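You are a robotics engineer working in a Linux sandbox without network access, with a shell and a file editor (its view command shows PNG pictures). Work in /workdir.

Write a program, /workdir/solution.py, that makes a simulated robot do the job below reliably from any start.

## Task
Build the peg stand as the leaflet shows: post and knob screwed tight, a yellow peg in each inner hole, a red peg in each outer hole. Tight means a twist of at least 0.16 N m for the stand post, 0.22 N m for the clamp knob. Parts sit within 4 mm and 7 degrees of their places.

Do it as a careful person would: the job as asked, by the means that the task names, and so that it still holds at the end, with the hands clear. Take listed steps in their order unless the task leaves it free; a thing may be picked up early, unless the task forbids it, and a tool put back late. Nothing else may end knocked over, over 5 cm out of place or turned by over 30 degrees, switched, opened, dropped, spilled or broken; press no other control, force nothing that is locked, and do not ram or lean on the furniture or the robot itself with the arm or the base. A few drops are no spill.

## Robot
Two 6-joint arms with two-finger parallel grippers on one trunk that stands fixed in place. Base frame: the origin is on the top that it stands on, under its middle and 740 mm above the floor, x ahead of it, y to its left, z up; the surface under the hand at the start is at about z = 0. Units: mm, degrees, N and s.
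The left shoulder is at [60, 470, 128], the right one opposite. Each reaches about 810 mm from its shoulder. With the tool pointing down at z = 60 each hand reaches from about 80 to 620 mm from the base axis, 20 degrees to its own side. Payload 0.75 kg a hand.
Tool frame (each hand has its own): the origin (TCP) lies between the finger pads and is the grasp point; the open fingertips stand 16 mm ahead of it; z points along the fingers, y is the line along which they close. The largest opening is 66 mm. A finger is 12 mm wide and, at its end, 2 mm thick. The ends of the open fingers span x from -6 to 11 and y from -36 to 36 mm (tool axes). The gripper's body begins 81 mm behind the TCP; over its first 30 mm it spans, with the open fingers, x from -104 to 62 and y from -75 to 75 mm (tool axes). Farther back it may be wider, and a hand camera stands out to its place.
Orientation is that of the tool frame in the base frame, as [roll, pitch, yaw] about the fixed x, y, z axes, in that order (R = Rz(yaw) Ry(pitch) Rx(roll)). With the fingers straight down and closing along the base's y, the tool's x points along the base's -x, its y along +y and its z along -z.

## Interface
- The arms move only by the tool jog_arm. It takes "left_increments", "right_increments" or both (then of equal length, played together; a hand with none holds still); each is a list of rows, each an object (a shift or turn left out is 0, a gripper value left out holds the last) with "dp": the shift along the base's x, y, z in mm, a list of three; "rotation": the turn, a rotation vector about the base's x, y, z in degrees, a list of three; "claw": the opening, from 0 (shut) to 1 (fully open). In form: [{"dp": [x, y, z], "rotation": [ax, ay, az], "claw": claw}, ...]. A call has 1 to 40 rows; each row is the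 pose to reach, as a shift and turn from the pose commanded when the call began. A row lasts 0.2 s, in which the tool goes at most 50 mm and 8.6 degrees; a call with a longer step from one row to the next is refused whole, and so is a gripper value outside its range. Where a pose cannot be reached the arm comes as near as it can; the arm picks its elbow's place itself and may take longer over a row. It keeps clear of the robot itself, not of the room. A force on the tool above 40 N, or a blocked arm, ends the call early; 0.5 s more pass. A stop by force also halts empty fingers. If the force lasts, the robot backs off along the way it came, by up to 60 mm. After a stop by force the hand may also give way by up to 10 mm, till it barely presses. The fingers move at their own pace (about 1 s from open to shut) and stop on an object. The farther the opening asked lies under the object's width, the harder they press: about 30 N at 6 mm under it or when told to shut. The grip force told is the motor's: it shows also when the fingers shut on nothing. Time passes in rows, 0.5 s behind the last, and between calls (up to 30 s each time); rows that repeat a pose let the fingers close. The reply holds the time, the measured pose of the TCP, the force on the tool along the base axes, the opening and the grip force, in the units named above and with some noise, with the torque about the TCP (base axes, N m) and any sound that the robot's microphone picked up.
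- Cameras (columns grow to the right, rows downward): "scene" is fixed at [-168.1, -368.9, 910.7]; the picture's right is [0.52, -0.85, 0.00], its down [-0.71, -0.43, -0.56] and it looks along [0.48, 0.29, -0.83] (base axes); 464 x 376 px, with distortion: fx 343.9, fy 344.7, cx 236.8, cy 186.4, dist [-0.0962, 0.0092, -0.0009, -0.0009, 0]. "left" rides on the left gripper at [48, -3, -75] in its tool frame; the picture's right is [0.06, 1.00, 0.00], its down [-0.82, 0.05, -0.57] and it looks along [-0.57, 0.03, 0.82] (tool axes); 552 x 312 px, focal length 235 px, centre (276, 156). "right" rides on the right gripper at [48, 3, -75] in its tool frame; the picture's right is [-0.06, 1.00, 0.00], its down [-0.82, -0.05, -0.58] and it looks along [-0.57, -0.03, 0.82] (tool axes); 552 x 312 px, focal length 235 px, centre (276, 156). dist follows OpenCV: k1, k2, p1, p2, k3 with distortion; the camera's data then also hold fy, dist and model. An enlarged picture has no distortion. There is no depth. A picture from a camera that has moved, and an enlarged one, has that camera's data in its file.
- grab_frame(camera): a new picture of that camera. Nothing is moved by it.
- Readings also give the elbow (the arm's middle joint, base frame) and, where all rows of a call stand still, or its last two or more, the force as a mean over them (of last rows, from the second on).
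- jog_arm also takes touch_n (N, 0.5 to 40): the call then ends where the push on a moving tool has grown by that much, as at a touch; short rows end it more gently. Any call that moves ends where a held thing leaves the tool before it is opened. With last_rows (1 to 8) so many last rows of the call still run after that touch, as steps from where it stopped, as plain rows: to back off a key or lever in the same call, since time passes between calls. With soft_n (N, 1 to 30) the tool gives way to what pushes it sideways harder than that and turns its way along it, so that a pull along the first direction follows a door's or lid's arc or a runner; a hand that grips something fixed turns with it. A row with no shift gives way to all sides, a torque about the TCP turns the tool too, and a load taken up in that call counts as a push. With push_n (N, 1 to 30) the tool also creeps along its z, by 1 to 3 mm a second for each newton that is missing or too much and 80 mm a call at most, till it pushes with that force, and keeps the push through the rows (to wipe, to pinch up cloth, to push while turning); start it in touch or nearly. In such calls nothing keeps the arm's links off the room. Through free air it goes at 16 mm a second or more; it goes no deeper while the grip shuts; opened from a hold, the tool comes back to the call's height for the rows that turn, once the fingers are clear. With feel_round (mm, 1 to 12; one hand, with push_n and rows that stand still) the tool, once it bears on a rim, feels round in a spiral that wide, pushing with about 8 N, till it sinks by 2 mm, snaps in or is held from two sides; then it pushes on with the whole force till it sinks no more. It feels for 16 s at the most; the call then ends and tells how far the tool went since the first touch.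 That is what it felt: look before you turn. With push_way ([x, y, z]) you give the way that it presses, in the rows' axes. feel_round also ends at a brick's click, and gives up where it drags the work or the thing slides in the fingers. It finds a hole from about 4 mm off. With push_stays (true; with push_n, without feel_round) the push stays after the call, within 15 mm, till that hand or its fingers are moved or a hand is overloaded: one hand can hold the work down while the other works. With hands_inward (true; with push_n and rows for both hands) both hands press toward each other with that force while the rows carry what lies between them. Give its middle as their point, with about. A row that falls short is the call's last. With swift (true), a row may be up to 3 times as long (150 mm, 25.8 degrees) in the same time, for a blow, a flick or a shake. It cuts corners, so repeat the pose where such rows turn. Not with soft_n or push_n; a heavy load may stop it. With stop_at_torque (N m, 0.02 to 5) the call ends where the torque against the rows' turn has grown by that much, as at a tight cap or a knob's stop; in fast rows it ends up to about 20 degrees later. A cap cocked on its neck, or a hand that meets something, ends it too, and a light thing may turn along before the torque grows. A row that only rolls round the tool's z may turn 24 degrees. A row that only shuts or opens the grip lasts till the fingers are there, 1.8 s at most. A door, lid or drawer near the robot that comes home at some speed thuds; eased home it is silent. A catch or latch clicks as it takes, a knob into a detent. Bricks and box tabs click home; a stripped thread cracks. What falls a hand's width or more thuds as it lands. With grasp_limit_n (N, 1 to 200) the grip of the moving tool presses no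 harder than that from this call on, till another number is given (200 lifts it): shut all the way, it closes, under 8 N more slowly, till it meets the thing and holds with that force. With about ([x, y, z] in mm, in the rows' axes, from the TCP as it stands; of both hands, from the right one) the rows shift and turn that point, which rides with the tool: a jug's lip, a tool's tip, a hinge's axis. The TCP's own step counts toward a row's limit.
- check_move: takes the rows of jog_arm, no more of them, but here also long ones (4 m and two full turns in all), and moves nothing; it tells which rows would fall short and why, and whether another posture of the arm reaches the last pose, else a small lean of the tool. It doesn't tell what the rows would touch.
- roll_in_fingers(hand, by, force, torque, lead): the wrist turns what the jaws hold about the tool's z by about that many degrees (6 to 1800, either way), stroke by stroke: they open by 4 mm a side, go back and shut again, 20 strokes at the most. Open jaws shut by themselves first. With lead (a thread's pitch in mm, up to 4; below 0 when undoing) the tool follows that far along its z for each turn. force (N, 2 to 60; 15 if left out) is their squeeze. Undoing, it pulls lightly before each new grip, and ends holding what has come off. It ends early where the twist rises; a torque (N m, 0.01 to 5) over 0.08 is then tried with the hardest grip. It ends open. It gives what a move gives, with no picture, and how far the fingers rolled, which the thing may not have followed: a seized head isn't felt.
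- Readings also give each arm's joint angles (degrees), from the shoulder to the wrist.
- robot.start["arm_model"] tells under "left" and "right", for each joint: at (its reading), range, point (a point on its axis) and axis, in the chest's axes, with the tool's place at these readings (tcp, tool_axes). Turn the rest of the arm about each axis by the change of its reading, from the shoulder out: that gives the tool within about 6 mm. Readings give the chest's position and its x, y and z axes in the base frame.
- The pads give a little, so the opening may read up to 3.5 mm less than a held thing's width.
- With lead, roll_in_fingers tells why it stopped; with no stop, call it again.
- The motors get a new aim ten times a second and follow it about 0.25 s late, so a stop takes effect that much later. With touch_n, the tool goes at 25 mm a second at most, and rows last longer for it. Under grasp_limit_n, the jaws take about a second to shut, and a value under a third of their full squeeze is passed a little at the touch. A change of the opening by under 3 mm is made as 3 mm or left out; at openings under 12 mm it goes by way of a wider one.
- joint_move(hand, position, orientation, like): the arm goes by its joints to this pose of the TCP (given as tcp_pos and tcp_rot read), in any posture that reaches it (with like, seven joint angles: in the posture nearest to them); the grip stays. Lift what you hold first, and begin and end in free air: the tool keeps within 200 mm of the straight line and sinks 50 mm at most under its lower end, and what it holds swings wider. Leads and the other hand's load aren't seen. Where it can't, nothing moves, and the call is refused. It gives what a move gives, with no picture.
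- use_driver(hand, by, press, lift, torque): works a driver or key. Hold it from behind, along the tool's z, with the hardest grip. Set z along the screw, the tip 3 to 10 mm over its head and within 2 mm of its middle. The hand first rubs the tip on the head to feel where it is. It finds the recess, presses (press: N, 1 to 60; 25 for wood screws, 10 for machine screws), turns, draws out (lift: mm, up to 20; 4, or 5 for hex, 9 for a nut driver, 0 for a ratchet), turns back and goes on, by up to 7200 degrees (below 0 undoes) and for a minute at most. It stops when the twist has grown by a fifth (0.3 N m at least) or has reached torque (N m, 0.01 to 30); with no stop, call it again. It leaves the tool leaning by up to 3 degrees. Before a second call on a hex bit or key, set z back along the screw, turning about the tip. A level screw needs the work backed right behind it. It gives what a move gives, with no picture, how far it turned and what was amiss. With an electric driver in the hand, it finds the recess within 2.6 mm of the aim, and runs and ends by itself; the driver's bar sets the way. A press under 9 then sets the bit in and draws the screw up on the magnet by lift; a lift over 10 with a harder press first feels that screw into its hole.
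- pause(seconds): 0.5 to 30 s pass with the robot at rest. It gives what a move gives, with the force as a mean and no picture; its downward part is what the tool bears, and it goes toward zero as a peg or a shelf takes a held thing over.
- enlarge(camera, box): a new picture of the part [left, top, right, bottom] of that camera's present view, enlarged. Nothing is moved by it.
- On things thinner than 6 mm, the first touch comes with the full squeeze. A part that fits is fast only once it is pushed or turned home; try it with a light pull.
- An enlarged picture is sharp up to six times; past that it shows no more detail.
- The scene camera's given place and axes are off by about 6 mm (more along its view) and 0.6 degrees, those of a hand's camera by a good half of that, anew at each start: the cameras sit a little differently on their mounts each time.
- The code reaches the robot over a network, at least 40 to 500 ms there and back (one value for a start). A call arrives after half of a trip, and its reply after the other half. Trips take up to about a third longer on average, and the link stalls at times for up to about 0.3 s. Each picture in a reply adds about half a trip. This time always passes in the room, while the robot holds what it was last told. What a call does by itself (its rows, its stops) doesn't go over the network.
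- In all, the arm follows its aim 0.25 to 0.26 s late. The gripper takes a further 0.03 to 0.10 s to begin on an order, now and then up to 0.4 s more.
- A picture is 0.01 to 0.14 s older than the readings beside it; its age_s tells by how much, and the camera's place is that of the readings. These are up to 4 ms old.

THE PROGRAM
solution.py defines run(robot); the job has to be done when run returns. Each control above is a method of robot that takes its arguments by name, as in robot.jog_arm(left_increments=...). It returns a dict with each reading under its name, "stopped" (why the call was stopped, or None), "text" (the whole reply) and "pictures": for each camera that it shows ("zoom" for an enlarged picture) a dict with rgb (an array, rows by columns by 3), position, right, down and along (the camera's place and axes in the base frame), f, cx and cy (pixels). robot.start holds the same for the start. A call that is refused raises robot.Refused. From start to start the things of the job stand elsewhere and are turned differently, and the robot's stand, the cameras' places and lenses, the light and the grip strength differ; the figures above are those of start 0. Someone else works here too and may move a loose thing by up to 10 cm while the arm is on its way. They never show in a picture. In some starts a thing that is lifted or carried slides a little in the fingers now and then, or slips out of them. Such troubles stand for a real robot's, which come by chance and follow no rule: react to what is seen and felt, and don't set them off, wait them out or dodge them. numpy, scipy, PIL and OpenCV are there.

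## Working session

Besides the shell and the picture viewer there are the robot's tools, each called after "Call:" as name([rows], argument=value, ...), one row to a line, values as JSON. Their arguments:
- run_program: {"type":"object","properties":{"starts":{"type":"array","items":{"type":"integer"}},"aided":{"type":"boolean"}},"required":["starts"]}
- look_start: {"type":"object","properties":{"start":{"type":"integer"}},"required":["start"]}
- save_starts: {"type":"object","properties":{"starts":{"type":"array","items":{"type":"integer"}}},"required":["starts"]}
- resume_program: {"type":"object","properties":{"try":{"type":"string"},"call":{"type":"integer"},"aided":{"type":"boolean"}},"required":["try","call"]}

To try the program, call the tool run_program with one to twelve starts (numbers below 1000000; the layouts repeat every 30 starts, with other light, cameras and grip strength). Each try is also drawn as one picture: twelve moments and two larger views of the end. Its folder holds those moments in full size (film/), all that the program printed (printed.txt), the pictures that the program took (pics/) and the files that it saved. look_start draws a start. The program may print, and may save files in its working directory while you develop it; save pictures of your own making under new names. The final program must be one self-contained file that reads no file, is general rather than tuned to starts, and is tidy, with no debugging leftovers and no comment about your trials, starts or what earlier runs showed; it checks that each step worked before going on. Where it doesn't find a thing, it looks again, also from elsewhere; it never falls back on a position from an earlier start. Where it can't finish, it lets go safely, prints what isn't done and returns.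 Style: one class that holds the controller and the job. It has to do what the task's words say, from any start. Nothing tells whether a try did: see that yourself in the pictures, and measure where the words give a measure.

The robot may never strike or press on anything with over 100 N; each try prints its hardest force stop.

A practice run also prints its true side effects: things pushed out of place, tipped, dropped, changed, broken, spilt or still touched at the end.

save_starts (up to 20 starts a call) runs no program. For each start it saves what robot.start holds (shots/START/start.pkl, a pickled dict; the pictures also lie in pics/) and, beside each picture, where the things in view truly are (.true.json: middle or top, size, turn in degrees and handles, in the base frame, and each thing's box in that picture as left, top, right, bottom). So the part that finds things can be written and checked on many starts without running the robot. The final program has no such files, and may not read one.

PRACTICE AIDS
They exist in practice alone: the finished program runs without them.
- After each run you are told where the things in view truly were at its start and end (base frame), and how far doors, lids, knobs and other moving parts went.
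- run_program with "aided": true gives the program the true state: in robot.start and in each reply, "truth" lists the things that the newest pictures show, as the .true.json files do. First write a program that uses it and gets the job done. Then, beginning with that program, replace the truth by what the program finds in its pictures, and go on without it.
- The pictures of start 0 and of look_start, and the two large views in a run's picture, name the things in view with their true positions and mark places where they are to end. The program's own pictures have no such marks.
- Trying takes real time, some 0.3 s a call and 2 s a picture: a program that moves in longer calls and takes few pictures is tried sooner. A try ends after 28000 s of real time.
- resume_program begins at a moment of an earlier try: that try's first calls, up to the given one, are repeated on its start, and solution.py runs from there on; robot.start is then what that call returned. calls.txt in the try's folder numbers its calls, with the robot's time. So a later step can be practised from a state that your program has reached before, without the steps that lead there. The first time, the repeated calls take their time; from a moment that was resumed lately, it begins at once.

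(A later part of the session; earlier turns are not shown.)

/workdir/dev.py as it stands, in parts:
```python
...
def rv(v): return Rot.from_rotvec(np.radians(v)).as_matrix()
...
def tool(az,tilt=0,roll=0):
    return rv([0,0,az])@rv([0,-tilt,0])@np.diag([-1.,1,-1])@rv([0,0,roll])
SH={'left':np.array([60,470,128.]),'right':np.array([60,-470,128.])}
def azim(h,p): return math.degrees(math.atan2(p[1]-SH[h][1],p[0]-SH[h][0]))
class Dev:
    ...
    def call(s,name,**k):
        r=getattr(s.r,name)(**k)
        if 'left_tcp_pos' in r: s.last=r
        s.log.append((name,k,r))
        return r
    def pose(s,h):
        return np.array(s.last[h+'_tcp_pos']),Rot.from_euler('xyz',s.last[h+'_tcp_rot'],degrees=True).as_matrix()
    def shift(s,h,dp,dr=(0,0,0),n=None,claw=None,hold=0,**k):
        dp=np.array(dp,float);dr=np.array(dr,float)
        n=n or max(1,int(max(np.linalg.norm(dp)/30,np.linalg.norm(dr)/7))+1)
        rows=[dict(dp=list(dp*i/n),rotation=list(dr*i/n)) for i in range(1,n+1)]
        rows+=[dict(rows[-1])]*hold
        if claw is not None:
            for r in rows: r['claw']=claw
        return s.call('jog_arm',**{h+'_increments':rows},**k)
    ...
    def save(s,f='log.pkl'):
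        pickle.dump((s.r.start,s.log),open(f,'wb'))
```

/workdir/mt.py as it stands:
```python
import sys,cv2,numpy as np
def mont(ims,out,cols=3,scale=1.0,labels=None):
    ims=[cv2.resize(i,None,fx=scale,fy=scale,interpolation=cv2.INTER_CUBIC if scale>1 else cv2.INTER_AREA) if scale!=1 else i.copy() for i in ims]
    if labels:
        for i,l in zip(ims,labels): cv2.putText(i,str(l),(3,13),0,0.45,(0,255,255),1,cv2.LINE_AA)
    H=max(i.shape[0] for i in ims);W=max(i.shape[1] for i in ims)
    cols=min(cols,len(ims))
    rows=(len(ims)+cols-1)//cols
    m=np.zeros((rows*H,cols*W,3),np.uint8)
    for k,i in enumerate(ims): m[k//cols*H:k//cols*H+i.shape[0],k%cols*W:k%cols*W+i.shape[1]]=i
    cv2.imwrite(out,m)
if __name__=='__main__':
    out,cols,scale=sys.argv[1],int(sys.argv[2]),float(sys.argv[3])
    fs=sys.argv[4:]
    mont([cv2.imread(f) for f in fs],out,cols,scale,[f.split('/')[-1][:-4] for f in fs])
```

View /workdir/v/a.png

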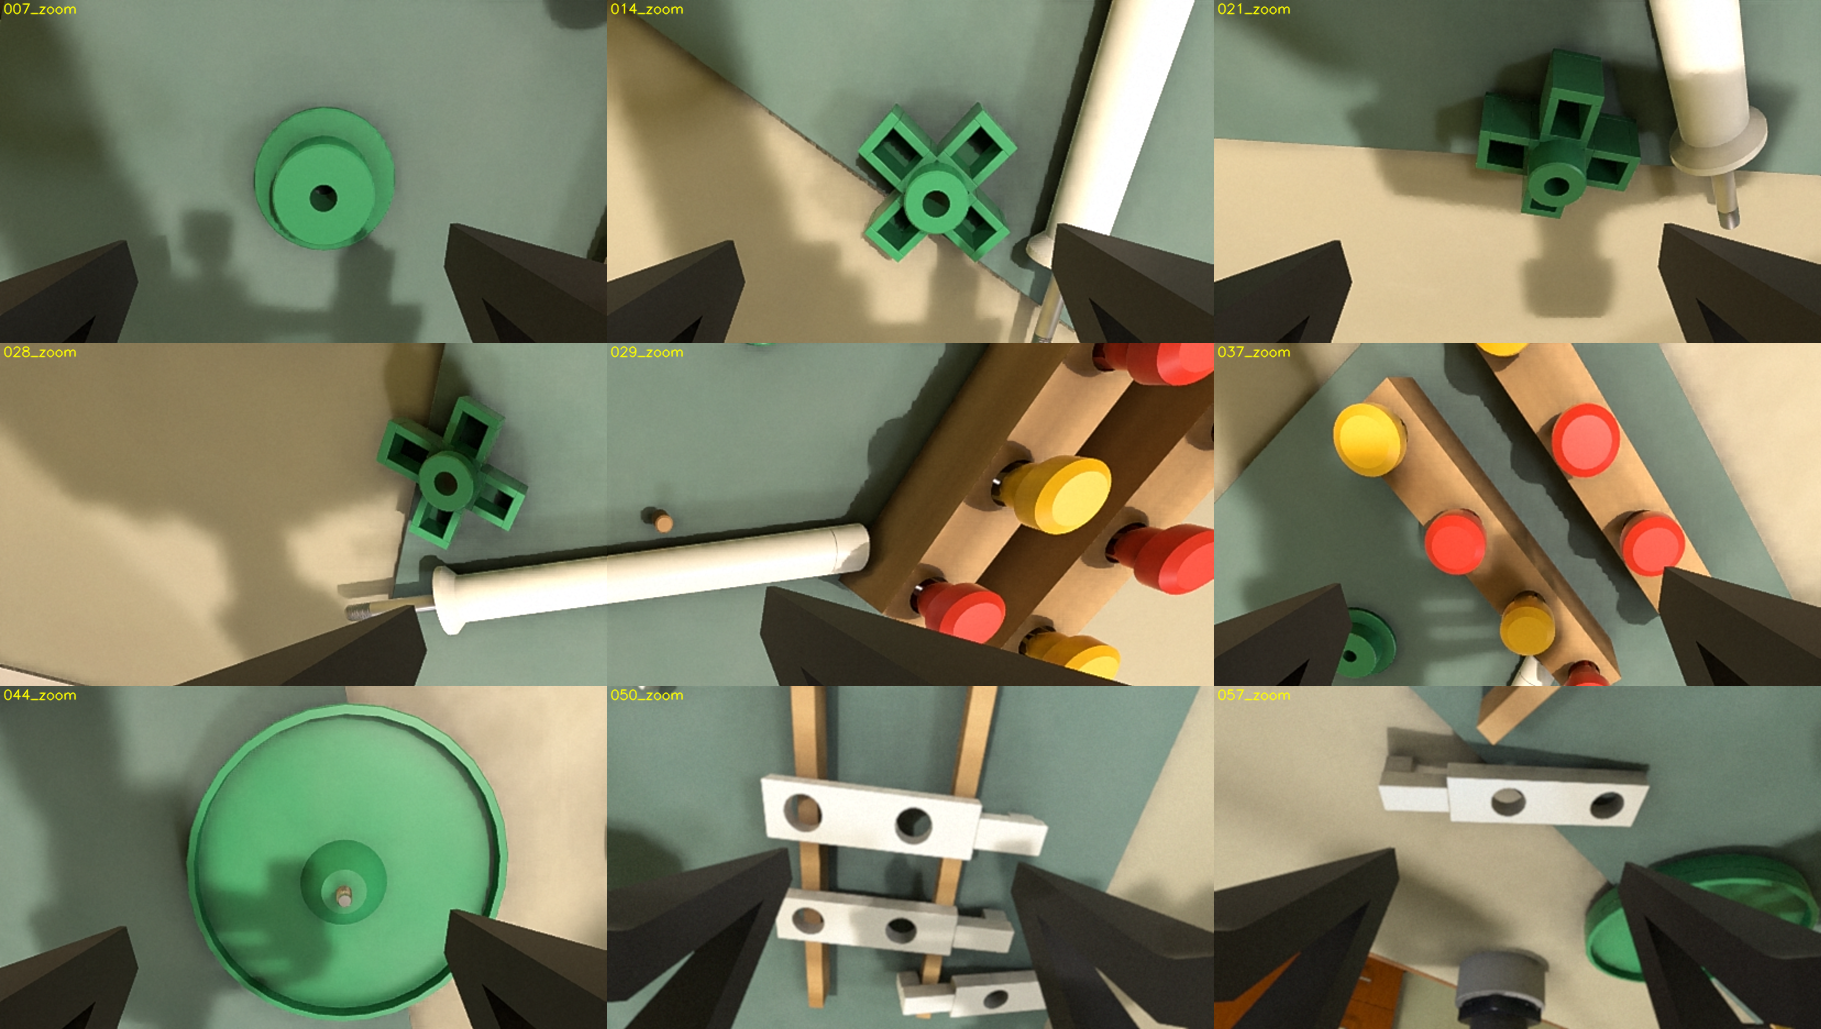

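```bash
cd /workdir; cat > solution.py <<'E'
import sys; sys.path.insert(0,'/workdir')
from dev import *
def run(robot):
    d=Dev(robot)
    rng=np.random.default_rng(1)
    tr=robot.start['truth']
    def P(n): return np.array([t['centre'] for t in tr if n in t['name']])
    sc=robot.start['pictures']['scene']
    def px(p):
        v=np.array(p)-sc['position']; return np.array([v@sc['right'],v@sc['down']])/(v@sc['along'])*sc['f']+[sc['cx'],sc['cy']]
    d.call('enlarge',camera='scene',box=[0,0,464,376])
    for p in [P('foot')[0],P('hanging').mean(0),P('post')[0],P('peg arm').mean(0)]:
        u=px(p); d.call('enlarge',camera='scene',box=[int(u[0]-50),int(u[1]-42),int(u[0]+50),int(u[1]+42)])
    for h in ('right','left'):
        for c in (0.6,0.3,0,1):
            d.shift(h,[0,0,0],claw=c,hold=5); d.call('grab_frame',camera=h); d.call('enlarge',camera=h,box=[156,70,396,206])
    for h in ('right','left'):
        home=d.pose(h)
        c=(P('hanging').mean(0)+P('foot')[0]+P('knob')[0])/3 if h=='right' else (P('peg arm').mean(0)*2+P('foot')[0])/3
        n=0
        while n<22:
            az=azim(h,c); R=rv([0,0,az])@rv([rng.uniform(-30,30),rng.uniform(-30,25),0])@tool(rng.uniform(-140,140))
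            ray=R@np.array([-0.25,0,0.968])
            tcp=c+rng.uniform(-40,40,3)*[1,1,0]-ray*rng.uniform(240,400)-R@np.array([48,0,-75])
            w=tcp-200*R[:,2]-SH[h]
            if np.linalg.norm(w)>580 or np.hypot(*w[:2])<200 or tcp[2]<140 or tcp[0]<130 or w[0]<60: continue
            try:
                r=d.call('joint_move',hand=h,position=list(tcp),orientation=list(Rot.from_matrix(R).as_euler('xyz',degrees=True)))
            except robot.Refused as e:
                print('refused',e); continue
            n+=1
            r=d.call('pause',seconds=0.5)
            print(h,(d.pose(h)[0]-tcp).round(1),r[h+'_joint angles'],r['time_s'])
            d.call('grab_frame',camera=h)
        d.call('joint_move',hand=h,position=list(home[0]),orientation=list(Rot.from_matrix(home[1]).as_euler('xyz',degrees=True)))
    d.save()
E
```

```text
(no output)
```

Call:
run_program(starts=[0,2,10], aided=true)

```text
start 0: the program ran to its end; ended at 242 s after 163 calls; force stops 0; side effects: none; picture: runs/005_start0/film.png
truly, at the start (base frame, mm): weighted foot middle [201.0, -35.0, 28.0], turned 25.0 degrees; arm hub middle [485.0, -194.0, 25.0], turned 166.0 degrees; peg arm middle [205.0, 163.0, 10.0], turned -53.0 degrees; yellow hanging peg middle [211.0, -197.0, 46.0], turned -96.0 degrees; red hanging peg middle [200.0, -296.0, 46.0], turned -96.0 degrees; peg arm middle [311.0, 236.0, 27.0], turned -96.0 degrees; yellow hanging peg middle [270.0, -254.0, 46.0], turned -96.0 degrees; red hanging peg middle [206.0, -246.0, 46.0], turned -96.0 degrees; peg arm middle [370.0, 230.0, 27.0], turned -96.0 degrees; yellow hanging peg middle [259.0, -353.0, 46.0], turned -96.0 degrees; red hanging peg middle [276.0, -204.0, 46.0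], turned -96.0 degrees; peg arm middle [431.0, 296.0, 17.0], turned 85.0 degrees; yellow hanging peg middle [194.0, -346.0, 46.0], turned -96.0 degrees; red hanging peg middle [265.0, -303.0, 46.0], turned -96.0 degrees; stand post middle [412.0, -165.0, 22.0], turned -158.0 degrees; clamp knob middle [381.0, -296.0, 18.0], turned -96.0 degrees
truly, at the end (base frame, mm): weighted foot middle [201.0, -35.0, 28.0], turned 25.0 degrees; arm hub middle [485.0, -194.0, 25.0], turned 166.0 degrees; peg arm middle [205.0, 163.0, 10.0], turned -53.0 degrees; yellow hanging peg middle [211.0, -197.0, 46.0], turned -96.0 degrees; red hanging peg middle [200.0, -296.0, 46.0], turned -96.0 degrees; peg arm middle [311.0, 236.0, 27.0], turned -96.0 degrees; yellow hanging peg middle [270.0, -254.0, 46.0], turned -96.0 degrees; red hanging peg middle [206.0, -246.0, 46.0], turned -96.0 degrees; peg arm middle [370.0, 230.0, 27.0], turned -96.0 degrees; yellow hanging peg middle [259.0, -353.0, 46.0], turned -96.0 degrees; red hanging peg middle [276.0, -204.0, 46.0], turned -96.0 degrees; peg arm middle [431.0, 296.0, 17.0], turned 85.0 degrees; yellow hanging peg middle [194.0, -346.0, 46.0], turned -96.0 degrees; red hanging peg middle [265.0, -303.0, 46.0], turned -96.0 degrees; stand post middle [412.0, -165.0, 22.0], turned -158.0 degrees; clamp knob middle [381.0, -296.0, 18.0], turned -96.0 degrees
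6, 16.0, 0.0, 53.7, -6.9, 122.2, -39.4] 76.7
right [-1.8  2.4 -9.4] [57.2, -0.1, 0.0, 98.8, -9.4, 83.6, 91.1] 81.5
right [ 1.1 -1.8 -6.6] [66.0, 10.0, 0.0, 68.9, -12.4, 117.1, -44.7] 86.3
right [ 0.4  2.8 -9.2] [47.5, 2.4, 0.0, 85.6, -2.9, 95.5, -99.4] 90.2
right [-1.5  1.  -7.4] [35.4, 27.4, 0.0, 52.4, 13.3, 118.6, -85.0] 93.9
right [  2.7   4.2 -10.2] [32.5, 8.0, 0.0, 65.6, 16.6, 111.8, 84.0] 99.2
right [ 0.6  0.5 -2.7] [75.8, 14.3, 0.0, 77.1, -16.2, 107.5, 108.7] 103.2
right [-0.9  1.3 -6.9] [11.7, 18.4, 0.0, 61.7, 21.7, 121.8, -85.8] 108.8
right [  3.    1.3 -12.2] [45.7, 17.4, 0.0, 65.9, 5.3, 113.4, -40.9] 112.6
right [ 2.3  2.9 -8.2] [73.3, -1.7, 0.0, 79.7, -8.5, 102.6, 123.9] 117.8
right [-2.8  0.1 -6.8] [41.7, 18.5, 0.0, 70.6, 3.2, 110.3, -74.2] 123.5
right [-1.1 -2.7 -7.3] [67.0, 30.4, 0.0, 65.2, -18.9, 114.3, 0.5] 127.6
right [  2.4   2.6 -10.6] [76.2, 12.8, 0.0, 71.8, -14.9, 111.0, 1.0] 131.1
left [-0.3  2.7 -7.4] [41.7, 24.7, 0.0, 67.4, 18.5, 103.1, -74.0] 137.5
left [  3.3  -1.1 -15. ] [56.7, 9.0, 0.0, 65.6, -2.3, 102.7, 128.8] 143.2
left [-0.8 -0.6 -8.7] [34.5, -0.9, 0.0, 105.4, 19.1, 69.8, -139.2] 149.8
left [-0.4  2.4 -8.2] [52.8, 25.3, 0.0, 60.0, 3.9, 103.7, -98.2] 153.8
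left [  1.7   0.3 -11.5] [57.3, 9.0, 0.0, 88.3, 5.0, 79.7, 108.8] 159.5
left [  1.    0.3 -11.1] [69.5, 7.0, 0.0, 93.8, -23.7, 80.5, -98.4] 165.3
left [-0.1 -0.4 -4.8] [62.2, -29.0, 0.0, 115.0, -1.1, 70.1, 43.2] 170.3
left [-2.   1.  -6.6] [59.3, 1.5, 0.0, 85.1, -2.9, 95.3, 3.4] 174.0
left [ 2.  -0.6 -8.1] [19.0, -4.5, 0.0, 94.1, 28.8, 94.5, -13.1] 177.9
left [ 0.9  0.7 -8.5] [75.8, -7.7, 0.0, 112.9, -24.4, 61.5, 115.2] 182.7
left [-1.6  0.4 -6.7] [35.1, -0.6, 0.0, 81.7, 15.5, 102.4, -10.8] 187.4
left [-0.3  1.6 -7.6] [74.9, 24.6, 0.0, 61.0, -22.8, 109.5, -80.1] 191.4
left [-0.7 -2.  -4.6] [71.2, -25.6, 0.0, 104.1, -15.0, 87.0, -27.0] 195.5
left [-2.2  0.9 -7. ] [57.9, 27.7, 0.0, 58.5, -11.4, 111.3, -40.1] 199.7
left [ 3.1 -0.7 -7.7] [63.0, -6.9, 0.0, 91.4, 0.0, 88.0, 39.3] 203.9
left [-2.6  0.5 -6.6] [36.8, -2.1, 0.0, 86.9, 9.9, 99.6, -44.8] 208.1
left [-1.  -0.  -2.9] [15.2, 1.0, 0.0, 113.2, 39.7, 70.2, -136.5] 212.4
left [  0.2   2.9 -10.1] [64.8, 1.9, 0.0, 92.9, -11.8, 83.2, -13.0] 217.1
left [-0.6  0.2 -7.5] [44.1, 10.7, 0.0, 64.6, 6.3, 106.6, -105.1] 221.3
left [ 1.1  1.  -3.4] [69.9, 15.3, 0.0, 76.8, -7.9, 91.5, 118.0] 227.4
left [ 0.8 -0.1 -9.5] [74.3, -2.5, 0.0, 101.7, -26.9, 73.7, -68.0] 232.9
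left [-1.9  1.  -8.2] [57.3, 11.6, 0.0, 74.2, 8.0, 95.7, 121.4] 238.4

start 2: the program ran to its end; ended at 175 s after 163 calls; force stops 0; side effects: none; picture: runs/005_start2/film.png
truly, at the start (base frame, mm): weighted foot middle [236.0, -33.0, 28.0], turned 31.0 degrees; arm hub middle [418.0, 104.0, 25.0], turned 91.0 degrees; peg arm middle [254.0, 304.0, 20.0], turned 100.0 degrees; yellow hanging peg middle [272.0, -197.0, 46.0], turned -89.0 degrees; red hanging peg middle [274.0, -297.0, 46.0], turned -89.0 degrees; peg arm middle [315.0, 246.0, 27.0], turned -89.0 degrees; yellow hanging peg middle [338.0, -245.0, 46.0], turned -89.0 degrees; red hanging peg middle [273.0, -247.0, 46.0], turned -89.0 degrees; peg arm middle [375.0, 247.0, 27.0], turned -89.0 degrees; yellow hanging peg middle [340.0, -345.0, 46.0], turned -89.0 degrees; red hanging peg middle [337.0, -195.0, 46.0], turned -89.0 degrees; peg arm middle [461.0, 243.0, 25.0], turned -125.0 degrees; yellow hanging peg middle [275.0, -347.0, 46.0], turned -89.0 degrees; red hanging peg middle [339.0, -295.0, 46.0], turned -89.0 degrees; stand post middle [553.0, -66.0, 19.0], turned -99.0 degrees; clamp knob middle [454.0, -274.0, 18.0], turned -89.0 degrees
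truly, at the end (base frame, mm): weighted foot middle [236.0, -33.0, 28.0], turned 31.0 degrees; arm hub middle [418.0, 104.0, 25.0], turned 91.0 degrees; peg arm middle [254.0, 304.0, 20.0], turned 100.0 degrees; yellow hanging peg middle [272.0, -197.0, 46.0], turned -89.0 degrees; red hanging peg middle [274.0, -297.0, 46.0], turned -89.0 degrees; peg arm middle [315.0, 246.0, 27.0], turned -89.0 degrees; yellow hanging peg middle [338.0, -245.0, 46.0], turned -89.0 degrees; red hanging peg middle [273.0, -247.0, 46.0], turned -89.0 degrees; peg arm middle [375.0, 247.0, 27.0], turned -89.0 degrees; yellow hanging peg middle [340.0, -345.0, 46.0], turned -89.0 degrees; red hanging peg middle [337.0, -195.0, 46.0], turned -89.0 degrees; peg arm middle [461.0, 243.0, 25.0], turned -125.0 degrees; yellow hanging peg middle [275.0, -347.0, 46.0], turned -89.0 degrees; red hanging peg middle [339.0, -295.0, 46.0], turned -89.0 degrees; stand post middle [553.0, -66.0, 19.0], turned -99.0 degrees; clamp knob middle [454.0, -274.0, 18.0], turned -89.0 degrees
.7, 4.9, 0.0, 80.7, -20.6, 97.2, 164.0] 53.6
right [-1.8  0.8 -3.6] [50.5, 8.7, 0.0, 86.6, -9.5, 86.2, 90.6] 56.5
right [ 1.6 -1.2 -7. ] [58.0, 20.7, 0.0, 53.3, -13.2, 121.7, -48.1] 60.1
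right [  1.3   2.5 -12. ] [41.8, 12.6, 0.0, 72.7, -2.8, 98.7, -99.2] 62.7
right [  1.    0.5 -10.5] [77.2, 10.7, 0.0, 86.8, -22.6, 95.1, 112.1] 67.3
right [-0.6  1.2 -7.1] [28.9, 18.1, 0.0, 50.4, 17.2, 115.4, 88.7] 70.1
right [ 0.3 -0.1 -3.9] [67.2, 23.5, 0.0, 63.5, -17.7, 111.1, 105.2] 72.8
right [-1.5  1.3 -7.3] [40.8, 27.6, 0.0, 48.8, 5.6, 119.6, -39.0] 76.5
right [  2.9   2.4 -10.9] [64.7, 6.8, 0.0, 69.6, -8.5, 104.0, 120.8] 80.5
right [-2.1  1.4 -8.2] [36.6, 30.6, 0.0, 51.5, 3.7, 117.4, -73.1] 84.9
right [  2.    3.3 -13.6] [68.1, 22.1, 0.0, 58.5, -15.7, 114.8, -2.4] 87.7
right [ -2.1   2.9 -11.3] [67.0, 14.3, 0.0, 82.6, -16.4, 101.3, 82.4] 90.7
right [-0.9  1.9 -7.9] [37.0, 17.6, 0.0, 50.1, 3.1, 108.8, -135.1] 95.4
left [ 0.5  2.3 -4.1] [29.4, -1.7, 0.0, 104.9, 19.0, 70.0, -138.8] 101.8
left [-0.2  2.1 -8.4] [48.3, 24.9, 0.0, 60.2, 4.1, 103.9, -98.1] 104.5
left [  2.    1.  -12.2] [52.7, 8.5, 0.0, 88.5, 5.1, 80.1, 109.0] 109.1
left [  1.5   0.5 -11.4] [64.8, 7.5, 0.0, 92.6, -23.7, 81.2, -98.5] 113.6
left [-0.9 -1.1 -5.6] [58.4, -29.1, 0.0, 114.7, -1.3, 70.6, 44.3] 117.4
left [-2.6  0.5 -6.6] [54.5, 1.6, 0.0, 84.4, -2.9, 96.0, 3.1] 119.9
left [-0.6  2.3 -7.6] [78.7, 25.4, 0.0, 68.8, -21.0, 104.4, 49.2] 122.4
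left [ 1.1 -1.1 -7.9] [14.6, -4.7, 0.0, 93.8, 29.1, 94.8, -12.9] 125.5
left [ 0.7  1.1 -8.7] [71.7, -7.4, 0.0, 112.0, -24.6, 62.6, 115.8] 129.1
left [-1.6  0.1 -7.3] [30.5, -0.4, 0.0, 80.9, 15.3, 102.9, -10.5] 132.6
left [-0.8  1.3 -7.9] [70.2, 24.9, 0.0, 60.1, -22.7, 110.4, -80.4] 135.4
left [-1.2 -2.2 -4.4] [66.7, -25.4, 0.0, 103.3, -14.9, 87.8, -26.8] 138.3
left [-2.3 -0.  -6.9] [53.3, 28.5, 0.0, 56.5, -11.6, 112.1, -40.2] 141.2
left [ 3.3 -0.  -8.4] [58.3, -7.2, 0.0, 91.2, 0.3, 88.8, 39.6] 144.2
left [-1.9  0.1 -6.5] [31.4, -1.6, 0.0, 85.7, 10.2, 100.3, -45.5] 147.2
left [-1.9 -0.8 -4.5] [11.0, 1.3, 0.0, 112.5, 39.5, 70.5, -136.1] 150.3
left [-0.3  3.2 -7.4] [60.2, 1.7, 0.0, 92.0, -11.5, 83.9, -13.0] 153.8
left [-1.6 -0.4 -7.6] [39.3, 10.3, 0.0, 64.5, 6.5, 106.9, -105.3] 156.9
left [ 1.6  1.4 -4.3] [65.2, 14.8, 0.0, 77.1, -7.8, 91.8, 118.0] 161.6
left [  0.7   0.3 -10. ] [70.1, -2.2, 0.0, 101.0, -26.9, 74.4, -67.7] 165.9
left [-2.4  1.2 -7.4] [52.4, 10.6, 0.0, 74.9, 8.1, 95.9, 121.4] 170.2
left [ 0.7 -0.7 -8.2] [25.7, -7.4, 0.0, 102.8, 31.6, 86.1, 51.5] 173.1

start 10: the program ran to its end; ended at 234 s after 163 calls; force stops 0; side effects: none; picture: runs/005_start10/film.png
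truly, at the start (base frame, mm): weighted foot middle [219.0, 36.0, 28.0], turned -84.0 degrees; arm hub middle [473.0, -11.0, 25.0], turned 44.0 degrees; peg arm middle [217.0, 338.0, 22.0], turned -49.0 degrees; yellow hanging peg middle [219.0, -167.0, 46.0], turned -94.0 degrees; red hanging peg middle [211.0, -267.0, 46.0], turned -94.0 degrees; peg arm middle [313.0, 253.0, 27.0], turned 80.0 degrees; yellow hanging peg middle [280.0, -222.0, 46.0], turned -94.0 degrees; red hanging peg middle [215.0, -217.0, 46.0], turned -94.0 degrees; peg arm middle [362.0, 264.0, 27.0], turned -94.0 degrees; yellow hanging peg middle [272.0, -322.0, 46.0], turned -94.0 degrees; red hanging peg middle [283.0, -172.0, 46.0], turned -94.0 degrees; peg arm middle [453.0, 225.0, 26.0], turned -128.0 degrees; yellow hanging peg middle [207.0, -317.0, 46.0], turned -94.0 degrees; red hanging peg middle [276.0, -272.0, 46.0], turned -94.0 degrees; stand post middle [474.0, -102.0, 21.0], turned 107.0 degrees; clamp knob middle [411.0, -256.0, 18.0], turned 25.0 degrees
truly, at the end (base frame, mm): weighted foot middle [219.0, 36.0, 28.0], turned -84.0 degrees; arm hub middle [473.0, -11.0, 25.0], turned 44.0 degrees; peg arm middle [217.0, 338.0, 22.0], turned -49.0 degrees; yellow hanging peg middle [219.0, -167.0, 46.0], turned -94.0 degrees; red hanging peg middle [211.0, -267.0, 46.0], turned -94.0 degrees; peg arm middle [313.0, 253.0, 27.0], turned 80.0 degrees; yellow hanging peg middle [280.0, -222.0, 46.0], turned -94.0 degrees; red hanging peg middle [215.0, -217.0, 46.0], turned -94.0 degrees; peg arm middle [362.0, 264.0, 27.0], turned -94.0 degrees; yellow hanging peg middle [272.0, -322.0, 46.0], turned -94.0 degrees; red hanging peg middle [283.0, -172.0, 46.0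], turned -94.0 degrees; peg arm middle [453.0, 225.0, 26.0], turned -128.0 degrees; yellow hanging peg middle [207.0, -317.0, 46.0], turned -94.0 degrees; red hanging peg middle [276.0, -272.0, 46.0], turned -94.0 degrees; stand post middle [474.0, -102.0, 21.0], turned 107.0 degrees; clamp knob middle [411.0, -256.0, 18.0], turned 25.0 degrees
.2, 0.0, 50.9, -13.2, 122.6, -48.0] 76.3
right [  0.    3.6 -11.8] [50.0, 12.4, 0.0, 72.8, -2.8, 98.5, -99.2] 79.9
right [-1.2  2.2 -7.1] [36.6, 18.0, 0.0, 50.4, 17.4, 115.6, 87.9] 85.3
right [ 0.1  0.6 -3.7] [75.7, 24.1, 0.0, 62.5, -17.7, 111.4, 105.0] 89.2
right [-1.8  1.2 -7.6] [48.9, 29.4, 0.0, 45.9, 5.7, 120.7, -39.0] 94.0
right [  3.2   3.  -10.7] [72.7, 8.2, 0.0, 67.8, -8.7, 104.4, 120.9] 99.1
right [-3.   0.7 -7.9] [44.8, 30.2, 0.0, 52.0, 3.8, 117.1, -72.6] 104.6
right [  1.5   3.6 -13.8] [75.7, 23.9, 0.0, 55.7, -16.0, 115.3, -3.3] 108.5
right [ -1.9   2.4 -10.8] [75.7, 15.3, 0.0, 81.0, -16.3, 102.0, 82.9] 112.7
right [-1.7  1.6 -7.5] [44.5, 18.1, 0.0, 49.3, 2.9, 109.3, -136.1] 118.5
right [-1.1  0.8 -5.2] [11.8, -19.9, 0.0, 126.0, 40.3, 75.1, 53.1] 123.9
right [-0.7 -4.8 -8. ] [68.8, -1.8, 0.0, 104.7, -18.1, 69.3, 132.6] 128.0
right [-3.  -0.9 -7.1] [58.8, 10.4, 0.0, 80.6, -3.7, 98.4, 100.9] 131.8
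left [ 0.6  1.1 -3.6] [52.1, 1.0, 0.0, 96.3, 4.8, 78.5, 109.2] 138.5
left [ 1.1  0.4 -7.8] [65.1, 1.3, 0.0, 99.8, -23.9, 80.3, -96.5] 144.2
left [ -1.3   0.3 -11.8] [53.8, -3.8, 0.0, 91.8, -3.1, 95.2, 3.0] 148.5
left [ 0.7  2.  -7.2] [79.4, 19.4, 0.0, 78.0, -20.2, 102.1, 52.5] 152.2
left [ 2.6 -0.9 -6.4] [10.2, -9.5, 0.0, 98.4, 28.6, 96.4, -15.9] 156.6
left [ 1.1  0.7 -6.4] [73.0, -13.3, 0.0, 117.5, -25.0, 63.5, 117.9] 161.3
left [-1.8  0.6 -6.6] [27.3, -6.5, 0.0, 87.6, 15.2, 102.8, -12.8] 166.0
left [ 0.8  1.4 -7.5] [41.9, 30.5, 0.0, 50.0, 12.2, 122.1, 1.0] 169.9
left [  4.   -2.1 -13.9] [53.5, 17.4, 0.0, 53.0, -7.9, 109.5, -127.8] 174.6
left [ 0.6 -0.6 -6.4] [70.4, 17.9, 0.0, 70.3, -21.8, 107.4, -78.3] 178.2
left [-1.6  1.4 -7.2] [52.2, 20.8, 0.0, 68.7, -11.3, 107.9, -39.7] 181.7
left [ 2.1 -0.7 -6. ] [58.5, -13.7, 0.0, 97.2, 0.0, 88.8, 40.6] 185.8
left [-1.8  0.1 -7.2] [42.4, 26.7, 0.0, 60.2, 4.1, 119.4, -31.8] 189.7
left [ 1.9 -1.8 -6.3] [28.3, -6.5, 0.0, 91.2, 9.9, 100.3, -47.5] 193.4
left [-1.5 -0.5 -2.1] [6.1, -3.2, 0.0, 117.4, 39.3, 72.2, -139.2] 197.6
left [ -0.2   2.2 -12.6] [60.2, -3.7, 0.0, 99.3, -11.7, 83.0, -11.6] 202.2
left [-1.3 -0.5 -6.9] [37.1, 3.5, 0.0, 73.3, 6.5, 105.1, -106.6] 206.4
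left [ 0.9  1.1 -3.7] [65.5, 8.3, 0.0, 85.9, -7.8, 89.6, 119.8] 212.2
left [-1.4 -1.8 -7.3] [44.9, 13.1, 0.0, 54.8, -3.8, 114.6, -109.3] 218.2
left [ 1.1 -0.4 -7.9] [71.2, -8.1, 0.0, 106.9, -27.2, 74.9, -66.3] 222.3
left [-2.4  1.3 -7.3] [51.5, 3.8, 0.0, 83.8, 8.2, 93.7, 121.1] 227.7
left [ 0.9 -0.8 -6.4] [21.6, -13.1, 0.0, 108.2, 31.8, 87.8, 49.0] 231.6
```

```bash
cd /workdir; ls runs; ls runs/005_start0/pics | grep png | tr '\n' ' '; python mt.py v/a.png 4 0.85 $(ls runs/005_start0/pics/*.png | sed -n '9,16p') $(ls runs/005_start0/pics/*.png | sed -n '25,32p')
```

```text
003_start0
004_start0
005_start0
005_start10
005_start2
000_left.png 000_right.png 000_scene.png 001_zoom.png 002_zoom.png 003_zoom.png 004_zoom.png 005_zoom.png 008_right.png 009_zoom.png 011_right.png 012_zoom.png 015_right.png 016_zoom.png 018_right.png 019_zoom.png 022_left.png 023_zoom.png 026_left.png 027_zoom.png 029_left.png 030_zoom.png 033_left.png 034_zoom.png 038_right.png 041_right.png 045_right.png 049_right.png 052_right.png 056_right.png 060_right.png 063_right.png 067_right.png 071_right.png 074_right.png 078_right.png 082_right.png 086_right.png 090_right.png 093_right.png 097_right.png 100_right.png 104_right.png 108_right.png 111_right.png 115_right.png 119_left.png 123_left.png 127_left.png 130_left.png 134_left.png 137_left.png 141_left.png 144_left.png 148_left.png 151_left.png 155_left.png 158_left.png 161_left.png 165_left.png 168_left.png 171_left.png 175_left.png 178_left.png 181_left.png 185_left.png 188_left.png 192_left.png 
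```

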